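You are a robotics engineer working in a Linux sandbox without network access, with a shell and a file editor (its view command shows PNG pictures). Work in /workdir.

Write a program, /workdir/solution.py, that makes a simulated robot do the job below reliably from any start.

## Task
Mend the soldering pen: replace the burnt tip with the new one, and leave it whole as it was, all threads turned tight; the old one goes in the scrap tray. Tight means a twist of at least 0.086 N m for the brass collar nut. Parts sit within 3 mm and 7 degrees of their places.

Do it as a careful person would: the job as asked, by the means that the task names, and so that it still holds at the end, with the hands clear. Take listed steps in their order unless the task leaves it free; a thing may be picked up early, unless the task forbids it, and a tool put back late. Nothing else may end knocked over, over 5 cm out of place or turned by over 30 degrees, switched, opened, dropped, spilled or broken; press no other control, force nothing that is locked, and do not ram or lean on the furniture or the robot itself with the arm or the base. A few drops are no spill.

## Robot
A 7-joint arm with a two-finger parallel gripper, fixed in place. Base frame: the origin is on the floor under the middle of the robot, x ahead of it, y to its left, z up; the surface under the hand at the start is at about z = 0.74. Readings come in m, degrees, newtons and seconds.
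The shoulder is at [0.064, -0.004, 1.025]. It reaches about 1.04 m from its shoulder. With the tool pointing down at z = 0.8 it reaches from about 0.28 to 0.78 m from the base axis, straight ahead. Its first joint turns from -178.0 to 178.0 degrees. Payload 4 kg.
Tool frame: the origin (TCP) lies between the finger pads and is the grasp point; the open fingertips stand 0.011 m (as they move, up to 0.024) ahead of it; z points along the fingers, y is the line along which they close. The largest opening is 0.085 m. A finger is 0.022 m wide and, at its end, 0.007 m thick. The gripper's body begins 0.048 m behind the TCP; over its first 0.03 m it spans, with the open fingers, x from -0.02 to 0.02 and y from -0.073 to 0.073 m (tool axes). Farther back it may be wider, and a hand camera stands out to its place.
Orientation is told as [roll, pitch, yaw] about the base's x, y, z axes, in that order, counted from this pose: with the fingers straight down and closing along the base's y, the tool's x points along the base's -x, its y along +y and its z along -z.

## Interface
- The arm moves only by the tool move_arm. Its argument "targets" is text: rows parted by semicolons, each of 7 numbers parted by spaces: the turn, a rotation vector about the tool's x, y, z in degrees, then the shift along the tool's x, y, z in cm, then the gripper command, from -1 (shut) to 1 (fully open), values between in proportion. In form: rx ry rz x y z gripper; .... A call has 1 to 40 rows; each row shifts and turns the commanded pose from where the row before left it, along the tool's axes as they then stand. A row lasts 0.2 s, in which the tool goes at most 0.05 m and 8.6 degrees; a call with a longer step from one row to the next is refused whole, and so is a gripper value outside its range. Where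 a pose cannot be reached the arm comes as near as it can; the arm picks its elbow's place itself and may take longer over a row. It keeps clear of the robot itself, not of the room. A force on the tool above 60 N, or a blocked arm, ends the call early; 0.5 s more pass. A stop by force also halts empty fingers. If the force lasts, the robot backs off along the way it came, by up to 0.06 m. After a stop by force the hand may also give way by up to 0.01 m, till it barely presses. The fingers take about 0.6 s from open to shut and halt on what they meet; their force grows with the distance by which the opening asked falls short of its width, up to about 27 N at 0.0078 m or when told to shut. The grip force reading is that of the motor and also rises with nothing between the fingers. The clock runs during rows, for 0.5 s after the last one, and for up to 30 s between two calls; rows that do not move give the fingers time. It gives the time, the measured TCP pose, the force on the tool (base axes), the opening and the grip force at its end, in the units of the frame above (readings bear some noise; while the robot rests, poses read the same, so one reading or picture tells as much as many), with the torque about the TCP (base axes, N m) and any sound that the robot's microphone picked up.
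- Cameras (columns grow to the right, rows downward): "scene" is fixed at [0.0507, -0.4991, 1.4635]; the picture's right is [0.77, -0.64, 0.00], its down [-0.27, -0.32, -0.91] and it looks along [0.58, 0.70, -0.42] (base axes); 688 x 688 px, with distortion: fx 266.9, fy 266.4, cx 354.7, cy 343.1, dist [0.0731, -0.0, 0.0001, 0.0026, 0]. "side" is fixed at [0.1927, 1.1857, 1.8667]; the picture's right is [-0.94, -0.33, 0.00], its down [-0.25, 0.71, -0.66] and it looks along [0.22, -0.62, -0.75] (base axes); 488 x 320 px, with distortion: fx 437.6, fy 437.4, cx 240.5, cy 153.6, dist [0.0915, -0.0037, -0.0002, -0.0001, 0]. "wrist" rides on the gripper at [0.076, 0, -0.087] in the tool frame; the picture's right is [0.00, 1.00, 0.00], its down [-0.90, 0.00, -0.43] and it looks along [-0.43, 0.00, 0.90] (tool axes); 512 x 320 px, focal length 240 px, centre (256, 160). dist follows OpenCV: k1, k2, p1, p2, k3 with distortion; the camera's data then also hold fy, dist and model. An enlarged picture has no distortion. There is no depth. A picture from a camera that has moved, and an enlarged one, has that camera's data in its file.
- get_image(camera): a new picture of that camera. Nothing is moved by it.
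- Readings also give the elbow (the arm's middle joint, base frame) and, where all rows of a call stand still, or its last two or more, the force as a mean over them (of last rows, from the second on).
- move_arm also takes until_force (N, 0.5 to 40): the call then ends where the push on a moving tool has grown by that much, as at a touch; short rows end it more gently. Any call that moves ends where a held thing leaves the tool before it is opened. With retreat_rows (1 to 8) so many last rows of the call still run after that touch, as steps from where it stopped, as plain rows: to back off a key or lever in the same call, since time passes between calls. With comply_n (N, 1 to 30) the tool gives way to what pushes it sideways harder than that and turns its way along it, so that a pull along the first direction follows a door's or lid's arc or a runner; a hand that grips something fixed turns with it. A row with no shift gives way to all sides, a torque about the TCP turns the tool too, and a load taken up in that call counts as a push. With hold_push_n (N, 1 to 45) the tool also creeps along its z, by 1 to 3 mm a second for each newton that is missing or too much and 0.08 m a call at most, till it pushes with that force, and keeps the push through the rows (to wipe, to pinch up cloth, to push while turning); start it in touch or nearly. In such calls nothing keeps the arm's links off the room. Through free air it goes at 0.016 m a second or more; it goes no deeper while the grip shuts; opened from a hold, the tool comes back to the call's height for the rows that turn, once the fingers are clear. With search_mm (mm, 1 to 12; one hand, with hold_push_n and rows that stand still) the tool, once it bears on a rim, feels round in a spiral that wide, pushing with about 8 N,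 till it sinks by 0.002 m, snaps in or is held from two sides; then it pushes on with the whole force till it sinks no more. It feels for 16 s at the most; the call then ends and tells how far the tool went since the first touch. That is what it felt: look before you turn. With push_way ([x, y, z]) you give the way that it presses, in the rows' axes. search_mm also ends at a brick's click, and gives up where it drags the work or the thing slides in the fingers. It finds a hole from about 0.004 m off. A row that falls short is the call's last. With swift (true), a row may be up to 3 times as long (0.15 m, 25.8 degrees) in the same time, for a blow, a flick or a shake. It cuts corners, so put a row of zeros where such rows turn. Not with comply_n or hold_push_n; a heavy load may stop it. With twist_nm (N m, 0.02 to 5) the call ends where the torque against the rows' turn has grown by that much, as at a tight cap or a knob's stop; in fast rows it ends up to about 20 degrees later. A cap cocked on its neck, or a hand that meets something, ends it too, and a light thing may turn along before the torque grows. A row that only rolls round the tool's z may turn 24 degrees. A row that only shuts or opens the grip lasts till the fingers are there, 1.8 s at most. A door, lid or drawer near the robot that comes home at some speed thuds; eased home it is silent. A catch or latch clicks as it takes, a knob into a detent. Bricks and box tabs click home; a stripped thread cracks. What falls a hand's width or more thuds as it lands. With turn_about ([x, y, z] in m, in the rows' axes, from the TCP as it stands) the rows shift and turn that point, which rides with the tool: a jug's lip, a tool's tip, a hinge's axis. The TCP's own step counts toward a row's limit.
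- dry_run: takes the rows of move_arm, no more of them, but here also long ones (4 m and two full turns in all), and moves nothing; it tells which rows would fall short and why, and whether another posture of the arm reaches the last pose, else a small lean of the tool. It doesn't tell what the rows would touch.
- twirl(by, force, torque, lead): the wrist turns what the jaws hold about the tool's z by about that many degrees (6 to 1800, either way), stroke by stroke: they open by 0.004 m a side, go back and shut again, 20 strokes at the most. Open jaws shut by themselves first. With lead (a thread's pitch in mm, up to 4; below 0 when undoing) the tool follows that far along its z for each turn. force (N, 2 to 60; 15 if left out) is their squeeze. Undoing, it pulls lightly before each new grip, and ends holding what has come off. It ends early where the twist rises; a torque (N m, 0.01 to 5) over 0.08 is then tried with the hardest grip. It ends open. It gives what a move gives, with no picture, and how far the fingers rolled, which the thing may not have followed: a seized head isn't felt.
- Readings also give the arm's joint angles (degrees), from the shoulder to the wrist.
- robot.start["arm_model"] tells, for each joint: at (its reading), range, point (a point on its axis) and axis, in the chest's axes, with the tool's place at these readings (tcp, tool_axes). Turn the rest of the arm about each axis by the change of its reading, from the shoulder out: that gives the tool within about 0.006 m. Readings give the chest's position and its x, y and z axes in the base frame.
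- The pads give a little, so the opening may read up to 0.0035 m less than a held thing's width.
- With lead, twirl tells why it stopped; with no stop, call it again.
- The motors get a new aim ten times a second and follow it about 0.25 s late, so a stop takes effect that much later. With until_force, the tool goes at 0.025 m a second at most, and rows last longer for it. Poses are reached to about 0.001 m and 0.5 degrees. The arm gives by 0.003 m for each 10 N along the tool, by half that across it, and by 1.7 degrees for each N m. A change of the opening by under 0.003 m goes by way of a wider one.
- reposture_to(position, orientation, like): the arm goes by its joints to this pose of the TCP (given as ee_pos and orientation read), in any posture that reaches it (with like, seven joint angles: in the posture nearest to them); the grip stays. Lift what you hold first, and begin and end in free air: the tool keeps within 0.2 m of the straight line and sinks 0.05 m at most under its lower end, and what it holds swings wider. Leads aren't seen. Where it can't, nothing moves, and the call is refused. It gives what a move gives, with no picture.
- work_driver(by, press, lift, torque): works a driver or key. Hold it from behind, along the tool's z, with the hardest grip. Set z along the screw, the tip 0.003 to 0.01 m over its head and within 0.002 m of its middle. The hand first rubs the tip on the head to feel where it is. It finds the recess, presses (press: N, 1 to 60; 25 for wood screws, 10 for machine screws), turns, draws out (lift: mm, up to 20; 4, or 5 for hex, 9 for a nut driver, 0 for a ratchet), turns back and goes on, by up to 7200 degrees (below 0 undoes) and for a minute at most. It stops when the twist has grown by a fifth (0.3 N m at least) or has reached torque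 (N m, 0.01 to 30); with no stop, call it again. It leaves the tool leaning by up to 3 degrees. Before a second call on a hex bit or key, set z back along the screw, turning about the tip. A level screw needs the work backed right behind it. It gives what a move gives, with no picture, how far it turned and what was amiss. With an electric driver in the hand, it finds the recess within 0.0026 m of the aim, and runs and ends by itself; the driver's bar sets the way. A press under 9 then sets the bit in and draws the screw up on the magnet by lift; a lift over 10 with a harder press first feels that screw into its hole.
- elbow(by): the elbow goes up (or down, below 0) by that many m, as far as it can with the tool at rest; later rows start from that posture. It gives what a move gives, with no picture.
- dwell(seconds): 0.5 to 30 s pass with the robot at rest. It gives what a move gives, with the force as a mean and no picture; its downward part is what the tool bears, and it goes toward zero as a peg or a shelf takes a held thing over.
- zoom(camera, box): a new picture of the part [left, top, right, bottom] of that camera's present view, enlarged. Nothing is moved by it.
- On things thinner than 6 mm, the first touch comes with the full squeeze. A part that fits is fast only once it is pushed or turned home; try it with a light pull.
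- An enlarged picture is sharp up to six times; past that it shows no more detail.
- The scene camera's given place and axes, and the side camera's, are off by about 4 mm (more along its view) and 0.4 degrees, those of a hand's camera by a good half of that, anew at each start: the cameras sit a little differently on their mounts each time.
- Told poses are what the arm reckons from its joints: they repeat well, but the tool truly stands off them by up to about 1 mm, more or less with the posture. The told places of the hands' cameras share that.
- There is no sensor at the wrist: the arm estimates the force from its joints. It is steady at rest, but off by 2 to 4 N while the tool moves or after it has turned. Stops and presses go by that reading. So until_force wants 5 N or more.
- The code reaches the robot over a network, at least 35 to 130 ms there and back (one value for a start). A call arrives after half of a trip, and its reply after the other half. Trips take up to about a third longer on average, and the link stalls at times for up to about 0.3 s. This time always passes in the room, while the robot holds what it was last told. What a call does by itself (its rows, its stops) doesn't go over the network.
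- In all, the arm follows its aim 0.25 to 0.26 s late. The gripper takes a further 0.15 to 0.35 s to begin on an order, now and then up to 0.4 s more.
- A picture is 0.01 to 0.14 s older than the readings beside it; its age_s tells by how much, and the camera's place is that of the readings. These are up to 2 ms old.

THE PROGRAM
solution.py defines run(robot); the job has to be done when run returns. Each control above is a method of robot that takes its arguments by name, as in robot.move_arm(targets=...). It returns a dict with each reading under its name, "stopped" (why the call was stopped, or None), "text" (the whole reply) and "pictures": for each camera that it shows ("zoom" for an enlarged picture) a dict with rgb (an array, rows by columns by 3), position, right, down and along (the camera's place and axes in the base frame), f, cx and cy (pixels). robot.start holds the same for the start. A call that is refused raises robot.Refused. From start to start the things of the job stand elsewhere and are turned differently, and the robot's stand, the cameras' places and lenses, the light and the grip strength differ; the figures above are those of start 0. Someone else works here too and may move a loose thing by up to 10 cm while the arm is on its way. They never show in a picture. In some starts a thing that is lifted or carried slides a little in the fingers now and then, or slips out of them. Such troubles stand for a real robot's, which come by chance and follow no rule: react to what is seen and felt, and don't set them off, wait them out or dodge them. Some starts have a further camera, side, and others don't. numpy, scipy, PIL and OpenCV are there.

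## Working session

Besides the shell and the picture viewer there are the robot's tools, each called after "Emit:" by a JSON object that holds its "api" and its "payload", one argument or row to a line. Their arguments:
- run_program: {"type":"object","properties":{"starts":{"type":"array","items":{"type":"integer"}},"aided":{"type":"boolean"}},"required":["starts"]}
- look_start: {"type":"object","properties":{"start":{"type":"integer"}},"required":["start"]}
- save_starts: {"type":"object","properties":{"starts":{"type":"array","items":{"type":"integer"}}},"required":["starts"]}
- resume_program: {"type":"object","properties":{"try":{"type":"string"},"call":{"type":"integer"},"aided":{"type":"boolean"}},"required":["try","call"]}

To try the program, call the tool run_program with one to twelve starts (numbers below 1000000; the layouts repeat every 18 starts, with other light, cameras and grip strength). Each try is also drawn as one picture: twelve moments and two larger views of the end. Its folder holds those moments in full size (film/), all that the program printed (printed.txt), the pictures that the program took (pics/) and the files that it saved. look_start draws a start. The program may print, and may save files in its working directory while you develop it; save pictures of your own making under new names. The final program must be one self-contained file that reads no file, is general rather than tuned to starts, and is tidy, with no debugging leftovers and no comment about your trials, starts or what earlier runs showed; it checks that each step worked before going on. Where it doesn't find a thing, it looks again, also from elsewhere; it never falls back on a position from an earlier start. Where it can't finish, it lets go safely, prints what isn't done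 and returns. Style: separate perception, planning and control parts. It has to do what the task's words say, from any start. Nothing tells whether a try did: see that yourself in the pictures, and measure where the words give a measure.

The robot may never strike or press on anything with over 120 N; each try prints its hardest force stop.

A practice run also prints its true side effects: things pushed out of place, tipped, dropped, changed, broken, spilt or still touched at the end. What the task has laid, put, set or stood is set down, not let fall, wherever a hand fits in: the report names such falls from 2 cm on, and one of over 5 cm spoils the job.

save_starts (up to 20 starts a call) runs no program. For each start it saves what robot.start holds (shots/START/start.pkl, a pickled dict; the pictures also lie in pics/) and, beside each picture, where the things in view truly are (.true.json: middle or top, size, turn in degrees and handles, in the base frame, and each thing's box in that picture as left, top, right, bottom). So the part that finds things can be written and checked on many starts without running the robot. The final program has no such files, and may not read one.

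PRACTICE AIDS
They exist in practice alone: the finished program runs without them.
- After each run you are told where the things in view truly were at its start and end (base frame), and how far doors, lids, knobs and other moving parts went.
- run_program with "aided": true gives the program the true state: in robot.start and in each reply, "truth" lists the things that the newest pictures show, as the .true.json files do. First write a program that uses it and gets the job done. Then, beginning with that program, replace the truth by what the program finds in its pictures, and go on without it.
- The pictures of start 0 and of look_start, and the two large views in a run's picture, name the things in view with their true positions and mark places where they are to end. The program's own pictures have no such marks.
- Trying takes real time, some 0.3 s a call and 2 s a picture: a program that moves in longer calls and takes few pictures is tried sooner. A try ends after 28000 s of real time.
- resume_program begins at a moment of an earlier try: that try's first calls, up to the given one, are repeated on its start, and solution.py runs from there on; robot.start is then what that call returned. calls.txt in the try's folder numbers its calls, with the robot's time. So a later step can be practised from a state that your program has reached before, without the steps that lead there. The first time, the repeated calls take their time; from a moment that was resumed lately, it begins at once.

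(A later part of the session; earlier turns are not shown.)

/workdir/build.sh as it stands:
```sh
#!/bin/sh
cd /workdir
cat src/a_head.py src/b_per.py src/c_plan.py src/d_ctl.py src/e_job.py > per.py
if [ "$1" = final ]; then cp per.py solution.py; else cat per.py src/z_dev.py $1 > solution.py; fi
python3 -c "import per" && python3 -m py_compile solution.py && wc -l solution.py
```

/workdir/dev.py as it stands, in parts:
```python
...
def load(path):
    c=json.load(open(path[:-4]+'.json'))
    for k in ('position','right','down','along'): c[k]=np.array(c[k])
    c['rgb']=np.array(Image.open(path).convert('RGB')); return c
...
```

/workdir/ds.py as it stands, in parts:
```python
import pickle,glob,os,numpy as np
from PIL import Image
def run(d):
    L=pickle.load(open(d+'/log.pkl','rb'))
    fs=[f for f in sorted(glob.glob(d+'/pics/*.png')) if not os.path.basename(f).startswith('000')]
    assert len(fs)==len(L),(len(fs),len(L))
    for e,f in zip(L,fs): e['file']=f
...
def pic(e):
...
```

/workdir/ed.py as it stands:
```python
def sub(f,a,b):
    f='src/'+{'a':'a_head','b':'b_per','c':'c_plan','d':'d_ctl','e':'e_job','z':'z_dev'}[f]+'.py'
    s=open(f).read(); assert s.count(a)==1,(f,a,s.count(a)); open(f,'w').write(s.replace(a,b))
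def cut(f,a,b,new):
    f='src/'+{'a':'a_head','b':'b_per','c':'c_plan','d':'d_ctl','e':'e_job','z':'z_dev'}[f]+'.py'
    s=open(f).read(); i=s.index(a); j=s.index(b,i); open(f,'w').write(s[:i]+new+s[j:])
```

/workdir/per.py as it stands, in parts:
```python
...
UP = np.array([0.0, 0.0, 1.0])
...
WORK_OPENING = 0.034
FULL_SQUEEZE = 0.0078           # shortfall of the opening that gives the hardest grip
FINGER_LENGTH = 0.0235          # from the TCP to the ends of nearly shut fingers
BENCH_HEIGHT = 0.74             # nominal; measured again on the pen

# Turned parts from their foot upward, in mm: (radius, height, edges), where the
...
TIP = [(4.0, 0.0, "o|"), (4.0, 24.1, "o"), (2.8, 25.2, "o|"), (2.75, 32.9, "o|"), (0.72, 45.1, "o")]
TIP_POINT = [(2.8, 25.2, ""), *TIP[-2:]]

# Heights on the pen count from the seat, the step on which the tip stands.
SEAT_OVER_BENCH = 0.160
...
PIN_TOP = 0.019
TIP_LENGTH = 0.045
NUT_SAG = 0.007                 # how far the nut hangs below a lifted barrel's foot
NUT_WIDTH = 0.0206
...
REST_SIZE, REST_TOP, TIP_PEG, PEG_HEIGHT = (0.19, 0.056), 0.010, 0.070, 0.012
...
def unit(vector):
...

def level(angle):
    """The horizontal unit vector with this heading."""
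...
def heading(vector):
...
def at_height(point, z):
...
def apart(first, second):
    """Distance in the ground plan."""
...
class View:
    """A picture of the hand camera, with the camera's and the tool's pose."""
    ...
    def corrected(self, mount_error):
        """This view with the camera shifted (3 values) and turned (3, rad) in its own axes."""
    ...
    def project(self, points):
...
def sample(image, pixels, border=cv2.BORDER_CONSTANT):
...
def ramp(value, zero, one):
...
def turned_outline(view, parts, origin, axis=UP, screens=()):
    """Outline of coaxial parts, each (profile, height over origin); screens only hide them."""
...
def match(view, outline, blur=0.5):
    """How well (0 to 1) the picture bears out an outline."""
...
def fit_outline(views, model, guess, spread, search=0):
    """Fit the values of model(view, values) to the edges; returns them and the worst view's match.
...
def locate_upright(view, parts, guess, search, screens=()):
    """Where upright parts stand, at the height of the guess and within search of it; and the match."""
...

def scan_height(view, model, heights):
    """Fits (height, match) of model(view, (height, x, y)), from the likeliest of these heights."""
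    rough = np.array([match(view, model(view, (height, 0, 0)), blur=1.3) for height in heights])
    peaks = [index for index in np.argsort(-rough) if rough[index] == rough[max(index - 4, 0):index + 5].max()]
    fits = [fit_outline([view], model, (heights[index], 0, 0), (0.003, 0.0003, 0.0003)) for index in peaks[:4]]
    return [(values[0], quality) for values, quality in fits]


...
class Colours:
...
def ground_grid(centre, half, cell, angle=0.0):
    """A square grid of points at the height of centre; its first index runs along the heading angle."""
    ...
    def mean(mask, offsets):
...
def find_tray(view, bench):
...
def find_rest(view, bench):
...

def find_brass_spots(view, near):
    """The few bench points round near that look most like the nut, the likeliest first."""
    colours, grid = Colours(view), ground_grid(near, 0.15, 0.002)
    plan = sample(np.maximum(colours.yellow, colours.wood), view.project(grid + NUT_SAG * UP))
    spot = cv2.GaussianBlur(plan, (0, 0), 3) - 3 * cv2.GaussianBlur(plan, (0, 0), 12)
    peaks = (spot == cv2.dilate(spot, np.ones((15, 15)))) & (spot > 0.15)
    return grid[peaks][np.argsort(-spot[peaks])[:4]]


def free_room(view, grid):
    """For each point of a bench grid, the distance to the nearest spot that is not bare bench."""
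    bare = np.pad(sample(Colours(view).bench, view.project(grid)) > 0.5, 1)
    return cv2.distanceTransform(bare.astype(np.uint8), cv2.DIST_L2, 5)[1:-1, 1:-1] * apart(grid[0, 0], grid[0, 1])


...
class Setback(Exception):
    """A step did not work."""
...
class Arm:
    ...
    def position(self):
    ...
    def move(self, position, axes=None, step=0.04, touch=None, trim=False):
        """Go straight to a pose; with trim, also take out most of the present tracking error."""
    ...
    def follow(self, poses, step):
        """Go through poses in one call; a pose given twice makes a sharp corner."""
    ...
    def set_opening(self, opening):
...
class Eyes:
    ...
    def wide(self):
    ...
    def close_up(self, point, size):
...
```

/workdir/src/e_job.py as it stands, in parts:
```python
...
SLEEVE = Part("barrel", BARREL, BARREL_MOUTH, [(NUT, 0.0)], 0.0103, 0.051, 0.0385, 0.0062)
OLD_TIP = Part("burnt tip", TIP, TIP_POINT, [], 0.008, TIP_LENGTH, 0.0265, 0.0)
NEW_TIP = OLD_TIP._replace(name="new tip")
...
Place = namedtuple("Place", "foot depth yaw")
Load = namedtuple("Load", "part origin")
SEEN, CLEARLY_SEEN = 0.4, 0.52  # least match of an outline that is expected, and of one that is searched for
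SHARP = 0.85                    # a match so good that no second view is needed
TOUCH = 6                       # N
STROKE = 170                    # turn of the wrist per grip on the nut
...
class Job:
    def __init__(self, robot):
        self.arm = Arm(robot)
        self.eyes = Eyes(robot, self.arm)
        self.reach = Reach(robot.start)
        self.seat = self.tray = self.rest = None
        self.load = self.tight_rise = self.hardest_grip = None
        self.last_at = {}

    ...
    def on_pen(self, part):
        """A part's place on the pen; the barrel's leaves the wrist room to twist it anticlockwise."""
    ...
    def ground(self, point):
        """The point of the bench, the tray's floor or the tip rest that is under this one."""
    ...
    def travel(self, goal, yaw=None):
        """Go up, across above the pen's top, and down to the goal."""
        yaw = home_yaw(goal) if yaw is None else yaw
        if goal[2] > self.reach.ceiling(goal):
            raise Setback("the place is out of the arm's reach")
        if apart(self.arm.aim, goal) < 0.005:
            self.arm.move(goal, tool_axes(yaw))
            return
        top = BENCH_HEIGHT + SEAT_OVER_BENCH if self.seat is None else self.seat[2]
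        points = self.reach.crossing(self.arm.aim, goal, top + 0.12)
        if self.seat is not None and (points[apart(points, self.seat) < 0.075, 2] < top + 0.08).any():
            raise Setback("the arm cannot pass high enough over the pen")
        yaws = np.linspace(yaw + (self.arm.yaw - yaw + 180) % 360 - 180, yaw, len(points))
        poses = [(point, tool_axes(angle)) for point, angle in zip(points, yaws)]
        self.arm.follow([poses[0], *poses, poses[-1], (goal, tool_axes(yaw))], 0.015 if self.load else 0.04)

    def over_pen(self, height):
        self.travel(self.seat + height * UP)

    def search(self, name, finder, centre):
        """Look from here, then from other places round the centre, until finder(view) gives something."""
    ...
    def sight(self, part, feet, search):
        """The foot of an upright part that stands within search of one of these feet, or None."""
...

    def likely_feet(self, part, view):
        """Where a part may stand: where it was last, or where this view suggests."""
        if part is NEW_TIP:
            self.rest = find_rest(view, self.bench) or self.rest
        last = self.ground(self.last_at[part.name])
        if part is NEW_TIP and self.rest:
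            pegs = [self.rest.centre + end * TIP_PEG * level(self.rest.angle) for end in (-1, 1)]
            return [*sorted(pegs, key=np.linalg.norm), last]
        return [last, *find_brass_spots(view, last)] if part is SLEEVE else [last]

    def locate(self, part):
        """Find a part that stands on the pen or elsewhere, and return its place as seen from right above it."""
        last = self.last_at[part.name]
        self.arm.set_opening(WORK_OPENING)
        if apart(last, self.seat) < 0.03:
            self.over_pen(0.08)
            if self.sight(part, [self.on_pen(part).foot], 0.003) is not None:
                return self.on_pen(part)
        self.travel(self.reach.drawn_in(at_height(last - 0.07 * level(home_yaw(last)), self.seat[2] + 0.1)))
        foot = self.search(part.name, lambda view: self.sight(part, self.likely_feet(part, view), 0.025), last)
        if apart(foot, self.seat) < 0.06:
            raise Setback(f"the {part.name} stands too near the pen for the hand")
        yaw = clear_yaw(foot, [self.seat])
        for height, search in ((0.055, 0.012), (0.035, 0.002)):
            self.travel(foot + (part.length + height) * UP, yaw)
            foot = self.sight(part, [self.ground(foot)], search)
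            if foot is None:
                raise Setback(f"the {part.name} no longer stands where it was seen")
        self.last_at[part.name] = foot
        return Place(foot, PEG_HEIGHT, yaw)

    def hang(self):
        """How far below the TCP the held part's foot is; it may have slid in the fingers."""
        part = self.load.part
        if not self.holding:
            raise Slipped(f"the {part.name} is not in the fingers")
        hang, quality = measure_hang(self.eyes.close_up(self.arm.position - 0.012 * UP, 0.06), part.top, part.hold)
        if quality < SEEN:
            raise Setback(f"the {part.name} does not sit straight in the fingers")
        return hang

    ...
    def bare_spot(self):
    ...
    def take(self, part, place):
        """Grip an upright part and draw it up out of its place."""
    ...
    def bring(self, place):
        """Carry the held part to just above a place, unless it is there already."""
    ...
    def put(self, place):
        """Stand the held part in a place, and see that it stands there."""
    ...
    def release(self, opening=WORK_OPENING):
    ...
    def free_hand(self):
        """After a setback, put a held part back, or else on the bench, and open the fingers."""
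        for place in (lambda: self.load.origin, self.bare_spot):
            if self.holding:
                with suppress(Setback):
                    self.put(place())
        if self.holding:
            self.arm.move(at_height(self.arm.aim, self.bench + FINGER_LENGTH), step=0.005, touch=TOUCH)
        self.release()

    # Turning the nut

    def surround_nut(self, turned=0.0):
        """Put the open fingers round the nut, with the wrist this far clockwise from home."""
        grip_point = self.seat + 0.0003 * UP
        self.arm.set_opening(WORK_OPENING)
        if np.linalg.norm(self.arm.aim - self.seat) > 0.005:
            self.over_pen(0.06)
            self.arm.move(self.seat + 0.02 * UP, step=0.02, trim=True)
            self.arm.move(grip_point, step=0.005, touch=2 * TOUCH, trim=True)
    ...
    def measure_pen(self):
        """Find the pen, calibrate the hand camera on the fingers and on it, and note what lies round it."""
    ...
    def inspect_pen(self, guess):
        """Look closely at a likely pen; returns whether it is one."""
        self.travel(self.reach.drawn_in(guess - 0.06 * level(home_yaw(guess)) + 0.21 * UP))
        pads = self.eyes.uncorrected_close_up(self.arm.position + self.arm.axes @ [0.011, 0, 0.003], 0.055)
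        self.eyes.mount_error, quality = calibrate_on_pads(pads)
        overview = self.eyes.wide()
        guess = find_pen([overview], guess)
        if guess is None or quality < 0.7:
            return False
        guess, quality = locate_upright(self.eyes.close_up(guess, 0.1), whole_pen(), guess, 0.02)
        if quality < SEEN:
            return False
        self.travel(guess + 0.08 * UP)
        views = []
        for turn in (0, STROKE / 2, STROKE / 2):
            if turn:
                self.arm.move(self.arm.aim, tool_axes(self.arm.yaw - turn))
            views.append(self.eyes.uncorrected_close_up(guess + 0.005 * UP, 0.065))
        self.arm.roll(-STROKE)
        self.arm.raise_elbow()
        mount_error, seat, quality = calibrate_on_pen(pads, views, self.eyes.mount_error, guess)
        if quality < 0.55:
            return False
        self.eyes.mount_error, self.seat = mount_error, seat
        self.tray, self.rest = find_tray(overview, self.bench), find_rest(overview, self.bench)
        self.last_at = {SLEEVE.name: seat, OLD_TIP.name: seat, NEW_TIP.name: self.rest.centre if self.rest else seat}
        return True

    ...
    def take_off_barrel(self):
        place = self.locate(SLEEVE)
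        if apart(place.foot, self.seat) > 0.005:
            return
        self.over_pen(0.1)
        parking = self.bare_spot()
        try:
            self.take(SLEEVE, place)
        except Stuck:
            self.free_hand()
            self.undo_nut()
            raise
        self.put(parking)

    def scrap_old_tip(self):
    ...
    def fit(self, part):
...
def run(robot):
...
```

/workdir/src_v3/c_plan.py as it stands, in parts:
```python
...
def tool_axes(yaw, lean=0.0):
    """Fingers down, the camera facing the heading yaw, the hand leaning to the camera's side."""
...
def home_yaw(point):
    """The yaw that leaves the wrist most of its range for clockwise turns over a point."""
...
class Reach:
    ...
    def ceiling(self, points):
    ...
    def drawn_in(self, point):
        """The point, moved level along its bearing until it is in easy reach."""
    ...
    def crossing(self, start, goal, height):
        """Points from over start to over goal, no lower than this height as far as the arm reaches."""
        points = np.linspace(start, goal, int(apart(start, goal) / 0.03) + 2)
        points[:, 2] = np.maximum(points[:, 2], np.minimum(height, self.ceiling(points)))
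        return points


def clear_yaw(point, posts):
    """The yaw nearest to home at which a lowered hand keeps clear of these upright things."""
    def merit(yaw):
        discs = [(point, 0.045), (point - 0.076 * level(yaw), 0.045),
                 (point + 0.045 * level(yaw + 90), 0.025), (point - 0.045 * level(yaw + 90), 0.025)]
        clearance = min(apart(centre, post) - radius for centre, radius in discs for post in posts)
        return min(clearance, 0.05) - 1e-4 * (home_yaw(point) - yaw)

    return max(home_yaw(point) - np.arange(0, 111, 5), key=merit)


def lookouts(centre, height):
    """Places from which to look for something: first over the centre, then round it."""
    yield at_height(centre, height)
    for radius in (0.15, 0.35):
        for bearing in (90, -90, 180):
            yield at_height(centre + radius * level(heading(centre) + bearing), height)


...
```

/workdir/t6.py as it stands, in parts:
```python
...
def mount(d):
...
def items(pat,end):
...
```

View /workdir/m.png

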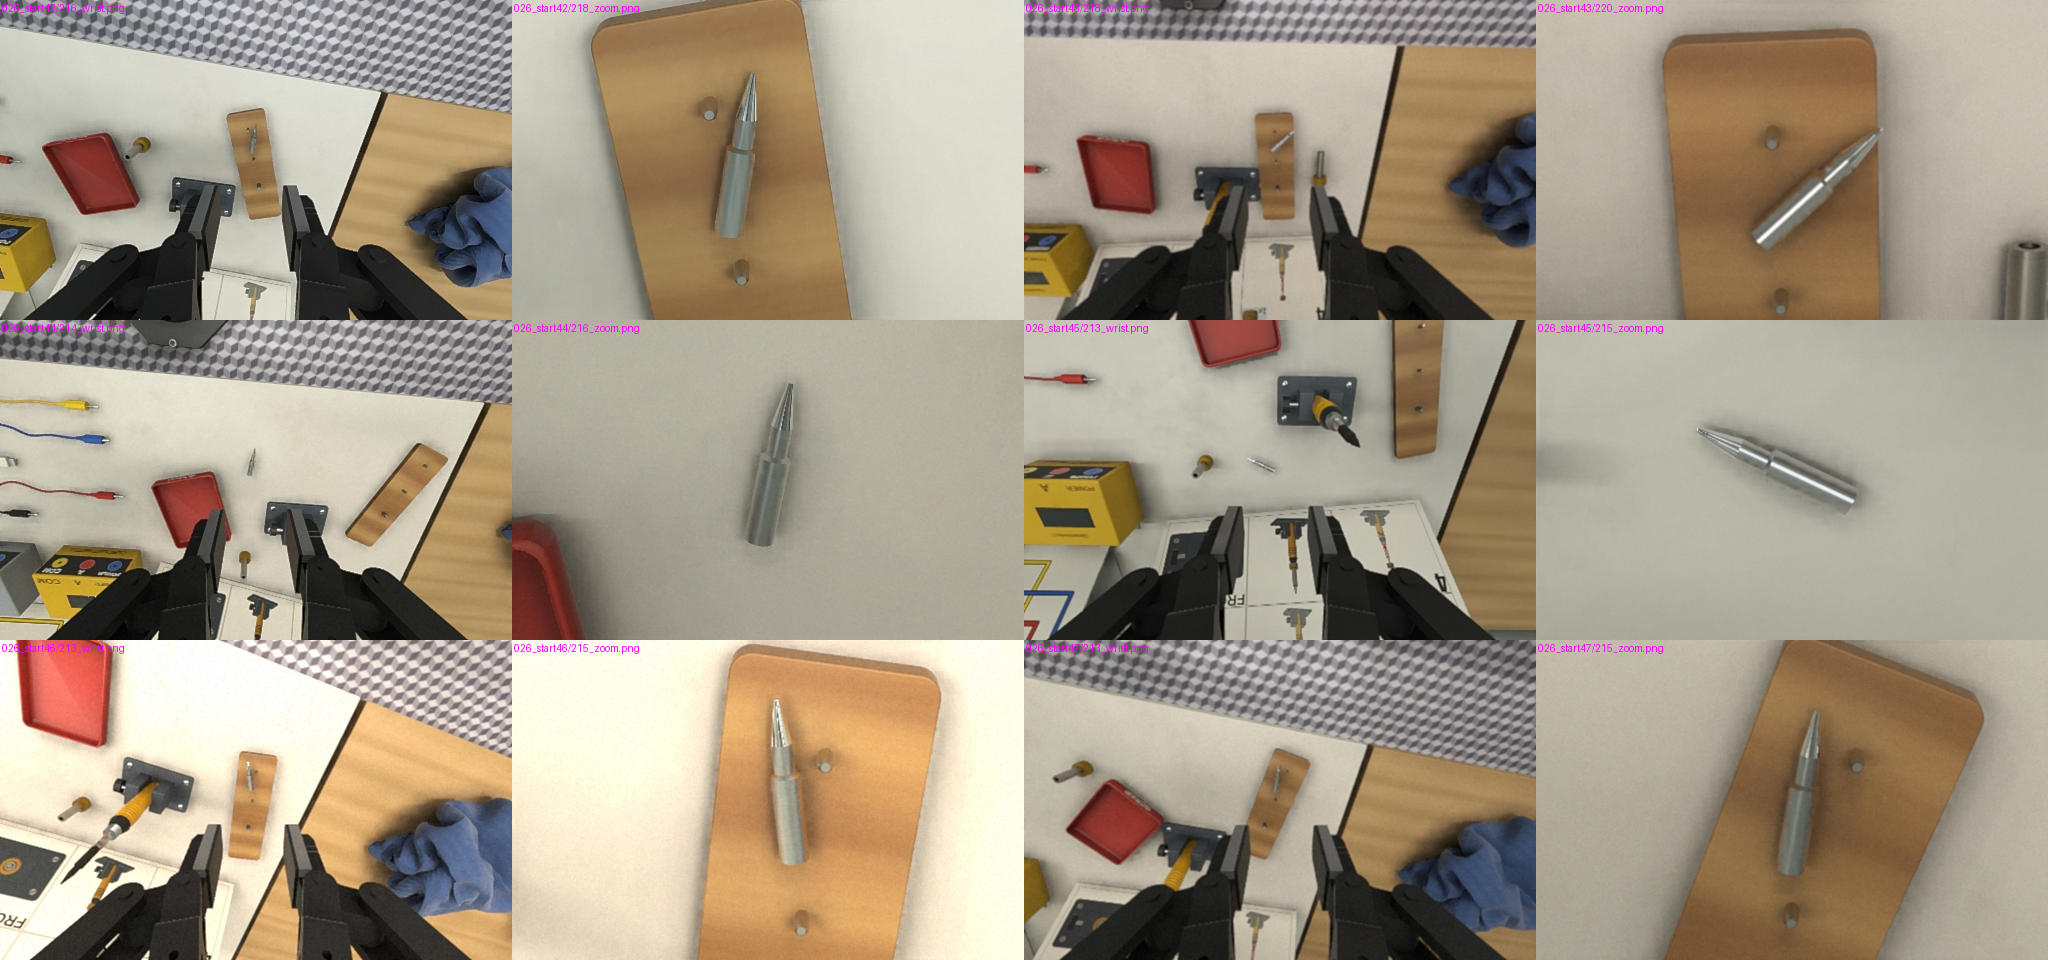

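```bash
cd /workdir && ./build.sh && cat > t9.py <<'E'
from t6 import *
def cases():
    for pat,n in(('runs/026_*',16),('runs/022_*',16)):
        for d in sorted(glob.glob(pat)):
            me,seat=mount(d)
            for e in ds.run(d)[-n:]:
                yield e,View(ds.pic(e)).corrected(me),seat
def find_small_things(view, near, seat, k=2.0, lo=0.3, hi=1.0, s1=2.5, s2=8, med=15, dw=1.0):
    grid = ground_grid(near, 0.3, 0.002)
    plan = sample(view.tone, view.project(grid), cv2.BORDER_REPLICATE)
    plain = cv2.medianBlur((15 * plan).astype(np.uint8), med) / 15
    odd = ramp(np.linalg.norm(plan - plain, axis=-1), lo, hi)
    spot = cv2.GaussianBlur(odd, (0, 0), s1) - k * cv2.GaussianBlur(odd, (0, 0), s2)
    peaks = (spot == cv2.dilate(spot, np.ones((21, 21)))) & (spot > 0.05) & (apart(grid,seat)>0.045)
    return grid[peaks][np.argsort((dw*apart(grid, near) - spot)[peaks])]
if __name__=='__main__':
    C=[c for c in cases() if 'wrist' in c[0]['file']]
    for kw in [{},dict(k=1.5),dict(k=2.5),dict(k=3,s2=12),dict(k=4,s2=14),dict(lo=0.5,hi=1.5),dict(lo=0.5,hi=1.5,k=3,s2=12),dict(med=11),dict(dw=2)]:
        R={}; rng=np.random.default_rng(0); E=[]
        for e,v,seat in C:
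            for n in('new','old','bar'):
                p,_,tilt=e['T'][n]; p=np.array(p)
                u=v.project(p); near=at_height(p+0.08*level(rng.uniform(0,360)),0.745)
                if p[2]>0.8 or not(20<u[0]<490 and 15<u[1]<180): continue
                q=v.eye+(p-v.eye)*(v.eye[2]-0.745)/(v.eye[2]-p[2])
                c=find_small_things(v,near,seat,**kw); dd=apart(c,q)
                R.setdefault(n+('L' if tilt>45 else 'U'),[]).append(int(np.argmax(dd<0.025)) if (dd<0.025).any() else 99)
                if dd.min()<0.025: E.append(dd[np.argmax(dd<0.025)])
        print(kw,{k:(len(r),*[int(100*np.mean(np.array(r)<t)) for t in(2,5,9,98)]) for k,r in R.items()},np.percentile(E,[50,90]).round(3))
E
python3 t9.py
```

```text
1168 solution.py
{} {'newL': (52, 36, 40, 44, 63), 'barU': (76, 40, 82, 92, 93), 'oldL': (15, 13, 46, 53, 73), 'barL': (11, 72, 81, 90, 90), 'newU': (21, 14, 23, 33, 61), 'oldU': (6, 0, 0, 0, 33)} [0.015 0.021]
{'k': 1.5} {'newL': (52, 30, 42, 63, 96), 'barU': (76, 68, 93, 93, 93), 'oldL': (15, 26, 53, 73, 100), 'barL': (11, 72, 72, 90, 90), 'newU': (21, 14, 19, 33, 66), 'oldU': (6, 0, 0, 16, 100)} [0.014 0.02 ]
{'k': 2.5} {'newL': (52, 38, 40, 40, 40), 'barU': (76, 23, 47, 60, 61), 'oldL': (15, 13, 26, 33, 33), 'barL': (11, 72, 72, 72, 72), 'newU': (21, 14, 19, 23, 28), 'oldU': (6, 0, 0, 0, 0)} [0.016 0.022]
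{'k': 3, 's2': 12} {'newL': (52, 38, 42, 48, 51), 'barU': (76, 77, 92, 94, 94), 'oldL': (15, 13, 26, 53, 60), 'barL': (11, 63, 81, 90, 90), 'newU': (21, 14, 14, 14, 23), 'oldU': (6, 0, 0, 0, 0)} [0.014 0.021]
{'k': 4, 's2': 14} {'newL': (52, 38, 40, 40, 40), 'barU': (76, 78, 88, 90, 90), 'oldL': (15, 13, 20, 20, 20), 'barL': (11, 27, 63, 63, 63), 'newU': (21, 14, 14, 14, 14), 'oldU': (6, 0, 0, 0, 0)} [0.012 0.02 ]
{'lo': 0.5, 'hi': 1.5} {'newL': (52, 23, 42, 71, 98), 'barU': (76, 55, 92, 93, 93), 'oldL': (15, 13, 46, 60, 100), 'barL': (11, 54, 72, 81, 90), 'newU': (21, 9, 19, 42, 66), 'oldU': (6, 0, 16, 16, 83)} [0.014 0.02 ]
{'lo': 0.5, 'hi': 1.5, 'k': 3, 's2': 12} {'newL': (52, 28, 48, 80, 96), 'barU': (76, 90, 94, 94, 94), 'oldL': (15, 20, 53, 60, 73), 'barL': (11, 54, 72, 81, 90), 'newU': (21, 9, 9, 28, 57), 'oldU': (6, 0, 0, 16, 50)} [0.013 0.02 ]
{'med': 11} {'newL': (52, 19, 36, 65, 96), 'barU': (76, 67, 90, 93, 93), 'oldL': (15, 6, 40, 53, 100), 'barL': (11, 45, 63, 81, 90), 'newU': (21, 14, 28, 71, 80), 'oldU': (6, 0, 0, 16, 100)} [0.014 0.021]
{'dw': 2} {'newL': (52, 34, 46, 53, 63), 'barU': (76, 56, 86, 93, 93), 'oldL': (15, 13, 53, 73, 73), 'barL': (11, 72, 90, 90, 90), 'newU': (21, 14, 23, 47, 61), 'oldU': (6, 0, 0, 0, 33)} [0.015 0.021]
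```

```bash
cd /workdir && cat > t10.py <<'E'
from t9 import *
import time
from multiprocessing import Pool
def locate_lying(view, guess, search, step=8):
    def model(view, values):
        axis = level(values[2])
        return turned_outline(view, [(TIP, -TIP_LENGTH / 2)], at_height(values, guess[2] + 0.004), axis)
    reach = search * view.focal / np.linalg.norm(view.eye - guess)
    fits=[fit_outline([view], model, (*guess[:2], angle), (0.02, 0.02, 10), reach) for angle in range(0, 360, step)]
    return sorted(fits,key=lambda f:-f[1])
C=[c for c in cases() if 'zoom' in c[0]['file']]
def one(i):
    cv2.setNumThreads(1)
    e,v,seat=C[i]; rng=np.random.default_rng(i)
    n=min(('new','old','bar'),key=lambda n:np.linalg.norm(v.project(np.array(e['T'][n][0]))-[256,160]))
    p,yaw,tilt=e['T'][n]; p=np.array(p)
    if p[2]>0.8 or np.linalg.norm(v.project(p)-[256,160])>90 or (n=='bar' and i%6) or (tilt<45 and i%2): return
    g=p-(0.004 if tilt>45 else 0.022 if n!='bar' else 0.026)*UP
    q=v.eye+(p-v.eye)*(v.eye[2]-g[2])/(v.eye[2]-p[2]); o=[*rng.uniform(-.007,.007,2),0]
    t=time.time(); f=locate_lying(v,q+o,0.012); t=time.time()-t
    rev=max([x[1] for x in f if abs((x[0][2]-f[0][0][2]+180)%360-180)>20])
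    up=locate_upright(v,[(TIP,0.0)],q+o,0.025)
    return f"{e['file'][5:16]} {n}{'L' if tilt>45 else 'U'} ly {f[0][1]:.2f} 2nd {rev:.2f} e {apart(f[0][0],p)*1e3:.1f} up {up[1]:.2f} e {apart(up[0],p)*1e3:.1f}"+(f' t{t:.0f}' if i<8 else '')
if __name__=='__main__':
    with Pool(2) as P: R=[r for r in P.map(one,range(len(C))) if r]
    R.sort(key=lambda r:r[12:16])
    for a,b in zip(R[::2],R[1::2]+['']): print(a[9:],'|',b[9:])
E
time OMP_NUM_THREADS=1 python3 t10.py
```

```text
42 barU ly 0.34 2nd 0.33 e 10.7 up 0.36 e 8.9 t3 | 44 barU ly 0.36 2nd 0.35 e 26.6 up 0.27 e 17.1
45 barU ly 0.33 2nd 0.32 e 22.1 up 0.36 e 11.2 | 47 barU ly 0.39 2nd 0.38 e 24.0 up 0.21 e 15.9
48 barU ly 0.32 2nd 0.31 e 12.4 up 0.38 e 10.8 | 50 barU ly 0.36 2nd 0.34 e 12.4 up 0.22 e 16.3
54 barU ly 0.34 2nd 0.31 e 22.8 up 0.36 e 8.5 | 42 newL ly 0.60 2nd 0.42 e 2.5 up 0.46 e 7.8 t3
42 newL ly 0.53 2nd 0.34 e 2.6 up 0.38 e 17.4 t2 | 42 newL ly 0.71 2nd 0.37 e 2.9 up 0.43 e 4.1 t2
43 newL ly 0.46 2nd 0.34 e 0.8 up 0.27 e 19.0 | 43 newL ly 0.37 2nd 0.29 e 0.5 up 0.30 e 17.0
43 newL ly 0.51 2nd 0.32 e 0.7 up 0.36 e 6.3 | 44 newL ly 0.46 2nd 0.34 e 1.5 up 0.37 e 3.5
44 newL ly 0.45 2nd 0.36 e 2.6 up 0.36 e 16.2 | 44 newL ly 0.58 2nd 0.36 e 1.0 up 0.28 e 9.4
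45 newL ly 0.44 2nd 0.37 e 4.4 up 0.15 e 12.6 | 45 newL ly 0.40 2nd 0.33 e 1.2 up 0.25 e 19.3
45 newL ly 0.53 2nd 0.42 e 3.3 up 0.19 e 10.1 | 46 newL ly 0.52 2nd 0.35 e 1.4 up 0.43 e 1.3
46 newL ly 0.57 2nd 0.37 e 1.5 up 0.43 e 4.8 | 46 newL ly 0.59 2nd 0.36 e 1.0 up 0.24 e 8.6
47 newL ly 0.60 2nd 0.28 e 1.5 up 0.38 e 5.7 | 47 newL ly 0.44 2nd 0.31 e 1.2 up 0.41 e 15.8
47 newL ly 0.61 2nd 0.37 e 1.6 up 0.34 e 6.3 | 48 newL ly 0.48 2nd 0.34 e 1.0 up 0.45 e 5.9
48 newL ly 0.53 2nd 0.31 e 1.0 up 0.36 e 15.7 | 48 newL ly 0.61 2nd 0.32 e 1.4 up 0.20 e 13.5
49 newL ly 0.54 2nd 0.36 e 1.3 up 0.24 e 9.5 | 49 newL ly 0.49 2nd 0.35 e 1.7 up 0.29 e 11.5
49 newL ly 0.50 2nd 0.35 e 1.3 up 0.24 e 20.1 | 50 newL ly 0.53 2nd 0.28 e 1.0 up 0.34 e 5.4
50 newL ly 0.49 2nd 0.31 e 1.3 up 0.30 e 15.7 | 50 newL ly 0.60 2nd 0.34 e 1.0 up 0.44 e 6.1
50 newL ly 0.53 2nd 0.39 e 1.6 up 0.22 e 7.4 | 54 newL ly 0.50 2nd 0.36 e 0.7 up 0.14 e 23.5
54 newL ly 0.35 2nd 0.30 e 3.1 up 0.17 e 23.9 | 54 newL ly 0.37 2nd 0.36 e 3.3 up 0.23 e 30.7
54 newL ly 0.40 2nd 0.30 e 3.7 up 0.20 e 13.2 | 25 newU ly 0.23 2nd 0.22 e 5.4 up 0.66 e 1.8
44 newU ly 0.30 2nd 0.29 e 6.8 up 0.79 e 1.1 | 45 newU ly 0.23 2nd 0.21 e 5.9 up 0.67 e 1.6
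46 newU ly 0.27 2nd 0.26 e 16.4 up 0.51 e 1.8 | 48 newU ly 0.31 2nd 0.26 e 8.5 up 0.77 e 1.8
49 newU ly 0.21 2nd 0.20 e 4.5 up 0.48 e 1.4 | 54 newU ly 0.32 2nd 0.21 e 13.0 up 0.67 e 0.9
43 oldL ly 0.47 2nd 0.42 e 2.8 up 0.36 e 9.1 | 48 oldL ly 0.68 2nd 0.41 e 1.2 up 0.25 e 29.1
48 oldL ly 0.75 2nd 0.36 e 0.6 up 0.25 e 12.9 | 48 oldL ly 0.64 2nd 0.39 e 1.3 up 0.12 e 29.9
48 oldL ly 0.63 2nd 0.37 e 1.3 up 0.23 e 29.3 | 49 oldL ly 0.72 2nd 0.39 e 1.5 up 0.18 e 19.8
49 oldL ly 0.68 2nd 0.40 e 1.7 up 0.18 e 41.5 | 49 oldL ly 0.73 2nd 0.42 e 1.6 up 0.48 e 19.7
49 oldL ly 0.53 2nd 0.46 e 16.3 up 0.43 e 15.9 | 54 oldL ly 0.71 2nd 0.34 e 0.6 up 0.32 e 12.7
54 oldL ly 0.68 2nd 0.36 e 0.5 up 0.34 e 17.4 | 54 oldL ly 0.70 2nd 0.31 e 0.5 up 0.11 e 31.1
37 oldU ly 0.36 2nd 0.34 e 8.8 up 0.76 e 1.0 | 37 oldU ly 0.38 2nd 0.36 e 7.0 up 0.74 e 1.4
45 oldU ly 0.38 2nd 0.33 e 15.2 up 0.78 e 1.1 | 45 oldU ly 0.37 2nd 0.36 e 10.3 up 0.77 e 1.5
real	1m24.229s
user	2m26.092s
sys	0m3.929s
```

```bash
cd /workdir && python3 - <<'E'
import pickle
d=pickle.load(open('shots/0/start.pkl','rb')); print(d['arm_model']['range'])
E
grep -h -A3 '## sight burnt' runs/02[345]_*/log.txt | grep locate_up | sed 's/.*(\(0\.[0-9][0-9]\)[0-9]*))/\1/' | sort | tr '\n' ' '
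sed -i 's/\[(TIP, -TIP_LENGTH \/ 2)\]/[(PROF, -TIP_LENGTH \/ 2)]/; s/^import time/import time\nPROF=[(4.0,0,"o|"),(4.0,24.1,"|"),(2.8,25.2,"|"),(2.75,32.9,"|"),(0.72,45.1,"")]/' t10.py; OMP_NUM_THREADS=1 python3 t10.py | sed 's/ up [^|]*//g; s/ 2nd//g; s/ ly//g' | paste - - 
```

```text
[[-175.0, 175.0], [-126.0, 126.0], [-175.0, 175.0], [2.0, 145.0], [-175.0, 175.0], [-117.0, 117.0], [-175.0, 175.0]]
0.65 0.69 0.71 0.71 0.72 0.72 0.73 0.73 0.73 0.73 0.74 0.74 0.75 0.75 0.75 0.75 0.75 0.75 0.76 0.76 0.76 0.77 0.77 0.77 0.77 0.77 0.77 0.78 0.78 0.78 0.78 0.80 0.80 0.81 0.81 0.83 0.85 42 barU 0.39 0.37 e 13.5| 44 barU 0.41 0.38 e 9.5	45 barU 0.36 0.35 e 11.4| 47 barU 0.47 0.42 e 23.9
48 barU 0.42 0.36 e 14.2| 50 barU 0.38 0.37 e 7.9	54 barU 0.37 0.36 e 13.4| 42 newL 0.82 0.42 e 2.5
42 newL 0.78 0.41 e 3.2| 42 newL 0.87 0.41 e 2.9	43 newL 0.71 0.40 e 0.8| 43 newL 0.59 0.37 e 0.6
43 newL 0.72 0.45 e 0.7| 44 newL 0.69 0.42 e 1.7	44 newL 0.71 0.49 e 2.7| 44 newL 0.82 0.45 e 1.0
45 newL 0.63 0.52 e 2.7| 45 newL 0.54 0.52 e 1.3	45 newL 0.66 0.59 e 3.3| 46 newL 0.75 0.47 e 1.1
46 newL 0.76 0.40 e 1.3| 46 newL 0.84 0.45 e 1.0	47 newL 0.65 0.39 e 1.5| 47 newL 0.60 0.42 e 1.3
47 newL 0.85 0.37 e 1.6| 48 newL 0.72 0.40 e 1.0	48 newL 0.77 0.39 e 1.1| 48 newL 0.84 0.38 e 1.4
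49 newL 0.70 0.45 e 1.4| 49 newL 0.66 0.47 e 1.8	49 newL 0.64 0.46 e 1.3| 50 newL 0.75 0.39 e 0.9
50 newL 0.70 0.40 e 1.4| 50 newL 0.87 0.41 e 1.0	50 newL 0.69 0.58 e 2.8| 54 newL 0.54 0.51 e 2.0
54 newL 0.45 0.40 e 2.9| 54 newL 0.56 0.51 e 3.4	54 newL 0.50 0.36 e 3.9| 25 newU 0.26 0.23 e 17.0
44 newU 0.41 0.34 e 6.9| 45 newU 0.25 0.22 e 4.6	46 newU 0.32 0.29 e 10.1| 48 newU 0.44 0.29 e 8.1
49 newU 0.26 0.22 e 15.9| 54 newU 0.39 0.27 e 3.9	43 oldL 0.76 0.56 e 0.3| 48 oldL 0.87 0.61 e 1.2
48 oldL 0.94 0.54 e 0.6| 48 oldL 0.89 0.61 e 1.3	48 oldL 0.92 0.49 e 1.3| 49 oldL 0.90 0.59 e 1.4
49 oldL 0.88 0.57 e 1.7| 49 oldL 0.91 0.54 e 1.5	49 oldL 0.63 0.54 e 17.2| 54 oldL 0.92 0.48 e 0.7
54 oldL 0.82 0.56 e 0.6| 54 oldL 0.88 0.44 e 0.6	37 oldU 0.47 0.44 e 19.8| 37 oldU 0.49 0.45 e 16.3
45 oldU 0.45 0.39 e 18.6| 45 oldU 0.51 0.44 e 9.9	
```

```bash
cd /workdir && python3 - <<'E'
from ed import sub, cut
sub('a','TIP_POINT = [(2.8, 25.2, ""), *TIP[-2:]]\n','''TIP_POINT = [(2.8, 25.2, ""), *TIP[-2:]]
TIP_SIDE = [TIP[0], (4.0, 24.1, "|"), (2.8, 25.2, "|"), (2.75, 32.9, "|"), (0.72, 45.1, "")]
''')
sub('a','TIP_LENGTH = 0.045\n','TIP_LENGTH, TIP_WIDTH = 0.045, 0.008\n')
sub('a','''FINGER_LENGTH = 0.0235          # from the TCP to the ends of nearly shut fingers
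''','''FINGER_LENGTH = 0.0235          # from the TCP to the ends of nearly shut fingers
FINGER_WIDTH = 0.022
''')
sub('b','def scan_height(','''def locate_lying_tip(view, guess, search):
    """The ground point under the middle of a tip lying within search of the guess, its heading, and the match."""
    def model(view, values):
        middle = at_height(values, guess[2] + TIP_WIDTH / 2)
        return turned_outline(view, [(TIP_SIDE, -TIP_LENGTH / 2)], middle, level(values[2]))

    reach = search * view.focal / np.linalg.norm(view.eye - guess)
    values, quality = max((fit_outline([view], model, (*guess[:2], angle), (0.02, 0.02, 10), reach)
                           for angle in range(0, 360, 8)), key=lambda fit: fit[1])
    return at_height(values, guess[2]), values[2], quality


def scan_height(''')
cut('b','def find_brass_spots','def free_room','''def find_changes(before, after, bench):
    """The few points just over the bench at which two views from one place differ most."""
    grid = ground_grid(at_height(before.tcp, bench + 0.01), 0.45, 0.002)
    old, new = (sample(view.tone, view.project(grid), cv2.BORDER_REPLICATE) for view in (before, after))
    change = np.maximum(new - cv2.dilate(old, None), cv2.erode(old, None) - new).max(-1)
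    spot = cv2.GaussianBlur(ramp(change, 0.2, 1.0), (0, 0), 4)
    spot -= cv2.GaussianBlur(spot, (0, 0), 12)
    peaks = (spot == cv2.dilate(spot, np.ones((21, 21)))) & (spot > 0.01)
    return grid[peaks][np.argsort(-spot[peaks])[:8]]


''')
cut('c','def clear_yaw','def lookouts','''def wrist_yaw(yaw, point):
    """This yaw, give or take whole turns, within the range that the wrist has over a point."""
    return heading(point) - (heading(point) - yaw) % 360


def hand_clearance(point, yaw, posts):
    """The least distance from a lowered hand to these upright things."""
    discs = [(point, 0.045), (point - 0.076 * level(yaw), 0.045),
             (point + 0.045 * level(yaw + 90), 0.025), (point - 0.045 * level(yaw + 90), 0.025)]
    return min(apart(centre, post) - radius for centre, radius in discs for post in posts)


def clear_yaw(point, posts):
    """The yaw nearest to home at which a lowered hand keeps clear of these upright things."""
    return max(home_yaw(point) - np.arange(0, 111, 5),
               key=lambda yaw: min(hand_clearance(point, yaw, posts), 0.05) + 1e-4 * yaw)


def yaw_across(point, angle, posts):
    """The clearer of the yaws at which the fingers close across a part lying with this heading."""
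    yaws = [yaw for yaw in (angle, angle + 180) if level(yaw) @ level(heading(point)) < 0.9]
    return max(yaws, key=lambda yaw: hand_clearance(point, yaw, posts))


''')
s=open('src/c_plan.py').read().rstrip('\n')+'''


def choose_swing(grid, room, reach, posts):
    """A bare spot and a yaw at which the hand can lean far both ways without meeting these posts; or None."""
    spots = grid[(room > 0.03) & (reach.ceiling(grid) > grid[..., 2] + 0.28)]
    choices = []
    for yaw in heading(posts[0]) + np.r_[60:121:15, 240:301:15]:
        sweep = spots[:, None] + np.linspace(-0.16, 0.22, 20)[:, None] * level(yaw)
        radius = apart(sweep, reach.shoulder)
        clearance = np.min([apart(sweep, post).min(1) for post in posts], axis=0)
        allowed = (clearance > 0.075) & (radius.min(1) > reach.NEAREST) & (radius.max(1) < reach.length - 0.05)
        merit = np.minimum(clearance, 0.1) - 0.2 * apart(spots, posts[0]) - 0.2 * radius.max(1)
        choices += [(merit[index], spots[index], yaw) for index in np.flatnonzero(allowed)]
    return max(choices, key=lambda choice: choice[0])[1:] if choices else None

'''
open('src/c_plan.py','w').write(s)

cut('e','        if apart(self.arm.aim, goal) < 0.005:\n            self.arm.move(goal','    def over_pen','''        top = BENCH_HEIGHT + SEAT_OVER_BENCH if self.seat is None else self.seat[2]
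        if apart(self.arm.aim, goal) < 0.005:
            points = np.linspace(self.arm.aim, goal, 3)
        else:
            points = self.reach.crossing(self.arm.aim, goal, top + 0.12)
            if self.seat is not None and (points[apart(points, self.seat) < 0.075, 2] < top + 0.08).any():
                raise Setback("the arm cannot pass high enough over the pen")
        yaws = np.linspace(wrist_yaw(self.arm.yaw, self.arm.aim), wrist_yaw(yaw, goal), len(points))
        poses = [(point, tool_axes(angle)) for point, angle in zip(points, yaws)]
        self.arm.follow([poses[0], *poses, poses[-1], (goal, tool_axes(yaw))], 0.015 if self.load else 0.04)

''')
sub('c','int(apart(start, goal) / 0.03) + 2','int(apart(start, goal) / 0.03) + 3')
cut('e','    def likely_feet','    def hang(self)','''    def likely_feet(self, part, view):
        """Where a part may stand: where it was last, or on the pegs of the rest in this view."""
        if part is NEW_TIP:
            self.rest = find_rest(view, self.bench) or self.rest
        ends = (-1, 1) if part is NEW_TIP and self.rest else ()
        pegs = [self.rest.centre + end * TIP_PEG * level(self.rest.angle) for end in ends]
        return [*sorted(pegs, key=np.linalg.norm), self.ground(self.last_at[part.name])]

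    def look_at(self, point):
        self.travel(self.reach.drawn_in(at_height(point - 0.07 * level(home_yaw(point)), self.seat[2] + 0.1)))

    def changed_spots(self, part):
        """Where the bench differs from the first overview, other than by the other parts; the nearest first."""
        self.travel(self.overview.tcp)
        view = self.eyes.wide()
        self.tray, self.rest = find_tray(view, self.bench) or self.tray, find_rest(view, self.bench) or self.rest
        others = [point for name, point in self.last_at.items() if name != part.name]
        spots = [spot for spot in find_changes(self.overview, view, self.bench) if apart(others, spot).min() > 0.02]
        return sorted(spots, key=lambda spot: apart(spot, self.last_at[part.name]))

    def examine(self, part, spot):
        """The foot of the part if it is at this spot, or None; a tip that lies there is stood up first."""
        self.look_at(spot)
        view = self.eyes.close_up(spot, 0.09)
        foot, standing = locate_upright(view, [(part.profile, 0.0)], self.ground(spot), 0.025, part.screens)
        if part is not SLEEVE:
            middle, _, lying = locate_lying_tip(view, self.ground(spot), 0.015)
            if lying > max(standing, CLEARLY_SEEN):
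                return self.stand_up(part, middle)
        return foot if standing > SEEN else None

    def sightings(self, part):
        """Yields what each further look gives for the foot of a part that is not on the pen."""
        def in_likely_place(view):
            return self.sight(part, self.likely_feet(part, view), 0.025)

        self.look_at(self.last_at[part.name])
        yield in_likely_place(self.eyes.wide())
        for spot in self.changed_spots(part):
            yield self.examine(part, spot)
        yield self.search(part.name, in_likely_place, self.last_at[part.name])

    def close_in(self, part, foot):
        """A part's place as seen from right above this foot, or None if it does not stand there."""
        yaw = clear_yaw(foot, [self.seat])
        if hand_clearance(foot, yaw, [self.seat]) < ELBOW_ROOM:
            return None
        for height, search in ((0.055, 0.012), (0.035, 0.002)):
            self.travel(foot + (part.length + height) * UP, yaw)
            foot = self.sight(part, [self.ground(foot)], search)
            if foot is None:
                return None
        self.last_at[part.name] = foot
        return Place(foot, PEG_HEIGHT, yaw)

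    def locate(self, part):
        """The place in which a part stands, on the pen or elsewhere."""
        self.arm.set_opening(WORK_OPENING)
        if apart(self.last_at[part.name], self.seat) < 0.03:
            self.over_pen(0.08)
            if self.sight(part, [self.on_pen(part).foot], 0.003) is not None:
                return self.on_pen(part)
        for foot in self.sightings(part):
            place = foot is not None and self.close_in(part, foot)
            if place:
                return place
        raise Setback(f"the {part.name} was not found where the hand can take it")

''')
sub('e','    # Turning the nut\n','''    # Picking up a fallen tip

    def sight_lying(self, guess):
        """The foot and the heading of a lying tip as seen from close above, or None."""
        self.travel(guess + 0.1 * UP, clear_yaw(guess, [self.seat]))
        middle, angle, quality = locate_lying_tip(self.eyes.close_up(guess, 0.075), self.ground(guess), 0.012)
        return (middle - TIP_LENGTH / 2 * level(angle), angle) if quality > CLEARLY_SEEN else None

    def pinch(self, part, points, axes):
        """Grip a lying tip with the finger ends, from the first of these points that the TCP gets down to."""
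        self.arm.set_opening(part.width + 0.01)
        for point in points:
            self.arm.move(point + 0.03 * UP, axes, step=0.02)
            self.arm.move(point, step=0.004, touch=TOUCH, trim=True)
            if self.arm.position[2] < point[2] + 0.002:
                self.arm.set_opening(0)
                self.load = Load(part, None)
            self.arm.move(point + 0.03 * UP, step=0.005)
            if self.holding:
                return
            self.release(part.width + 0.01)
        raise Setback(f"the fingers missed the lying {part.name}")

    def set_down(self, point, axes):
        """Lower a pinched tip until it touches, which is due with the TCP at this point, and leave it there."""
        self.arm.move(point + 0.02 * UP, axes, step=0.015)
        self.arm.move(point - 0.002 * UP, step=0.003, touch=TOUCH, trim=True)
        self.release()
        self.arm.move(point + 0.08 * UP, step=0.02)

    def stand_up(self, part, guess):
        """Stand a lying tip on a bare spot; returns its foot, or None if there is no such tip.

        The tip is laid where the hand has room, gripped again at a slant and swung upright.
        """
        def room_in(view):
            grid = ground_grid(at_height(self.seat, self.bench), 0.3, 0.005)
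            return choose_swing(grid, free_room(view, grid), self.reach, posts)

        posts = [self.seat, self.last_at[SLEEVE.name]]
        if hand_clearance(guess, clear_yaw(guess, posts[:1]), posts[:1]) < ELBOW_ROOM:
            return None
        self.travel(self.overview.tcp)
        spot, swing_yaw = self.search("room to stand the tip up", room_in, self.seat)
        seen = self.sight_lying(guess)
        if seen:
            self.shift_lying(part, *seen, spot, swing_yaw)
            seen = self.sight_lying(spot + 0.01 * level(swing_yaw))
        return seen and self.swing_upright(part, *seen)

    def shift_lying(self, part, foot, angle, spot, new_angle):
        point = foot + 0.012 * level(angle) + FINGER_LENGTH * UP
        yaw = yaw_across(point, angle, [self.seat])
        if hand_clearance(point, yaw, [self.seat]) < ELBOW_ROOM:
            raise Setback(f"the {part.name} lies too near the pen for the hand")
        self.travel(point + 0.05 * UP, yaw)
        self.pinch(part, [point + shift * level(angle) for shift in (0, -0.014, 0.014)], tool_axes(yaw))
        yaw += new_angle - angle
        self.travel(spot + (FINGER_LENGTH + 0.03) * UP, yaw)
        self.set_down(spot + FINGER_LENGTH * UP, tool_axes(yaw))

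    def swing_upright(self, part, foot, angle):
        slant, swung = tool_axes(angle, lean=-55), tool_axes(angle, lean=35)
        point = foot + 0.0175 * level(angle) - slant @ [-FINGER_WIDTH / 2, 0, FINGER_LENGTH]
        self.travel(point + 0.1 * UP, angle)
        self.pinch(part, [point], slant)
        self.set_down(foot - swung @ slant.T @ (foot + part.width / 2 * UP - point), swung)
        return foot

    # Turning the nut
''')
sub('e','self.seat = self.tray = self.rest = None','self.seat = self.tray = self.rest = self.overview = None')
sub('e','self.eyes.mount_error, self.seat = mount_error, seat','self.eyes.mount_error, self.seat, self.overview = mount_error, seat, overview')
sub('e','TOUCH = 6 ','ELBOW_ROOM = 0.012              # least clearance of the lowered hand from the pen\'s axis\nTOUCH = 6 ')
sub('e','[], 0.008, TIP_LENGTH','[], TIP_WIDTH, TIP_LENGTH')
sub('e','''            if self.holding:
                with suppress(Setback):
                    self.put(place())''','''            if self.holding and self.load.origin:
                with suppress(Setback):
                    self.put(place())''')
sub('e','''            raise
        self.put(parking)''','''            raise
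        if self.sight(OLD_TIP, [self.seat], 0.003) is None:
            raise Setback("the burnt tip is not seen on the pen under the lifted barrel")
        self.put(parking)''')
E
cat > x_up.py <<'E'

def _run(robot):
    job=Job(robot); arm=job.arm
    rng=np.random.default_rng(int(abs(robot.start['ee_pos'][0])*1e4)+_SEED)
    job.measure_pen()
    part=NEW_TIP; place=job.locate(part)
    job.over_pen(0.1); job.last_at['barrel']=job.bare_spot().foot
    for cyc in range(3):
        grid=ground_grid(at_height(job.seat,job.bench),0.2,0.003); room=free_room(job.overview,grid)
        ok=(room>0.02)&(apart(grid,job.seat)>0.1)&(job.reach.ceiling(grid)>1.0)&(apart(grid,job.reach.shoulder)>0.36)&(apart(grid,job.last_at['barrel'])>0.05)
        spots=grid[ok]; u=rng.random()
        foot=spots[rng.integers(len(spots))] if u<0.6 else job.ground(job.tray.centre) if u<0.7 else job.rest.centre-0.035*level(job.rest.angle)*np.sign(level(job.rest.angle)@job.rest.centre)
        job.take(part,place)
        pl=Place(foot,0.03,clear_yaw(foot,[job.seat])); job.bring(pl); hang=job.hang()
        for k in range(50):
            d=rng.uniform(0,360)
            if level(d)@unit(job.seat-foot)<0.1 and level(d)@unit(foot*[1,1,0])<0.7: break
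        axes=Rotation.from_rotvec(20*level(d+90),degrees=True).as_matrix()@tool_axes(pl.yaw)
        td=foot-hang*axes[:,2]
        arm.move(td+0.025*UP,axes); arm.move(td+0.004*UP,step=0.003,touch=TOUCH)
        job.release(0.018); arm.move(arm.aim-0.06*axes[:,2],step=0.02); arm.move(foot+0.15*UP,tool_axes(pl.yaw))
        job.last_at[part.name]=foot+0.06*level(rng.uniform(0,360))
        t0=robot.last['t']; print('call',robot.n,robot.T['new'],end=' -> ')
        try: place=job.locate(part)
        except Setback as e: print('FAIL',e,robot.T['new']); break
        print(robot.T['new'],place.foot,round(robot.last['t']-t0),'s')
_SEED=0
E
./build.sh x_up.py
```

```text
1346 solution.py
```

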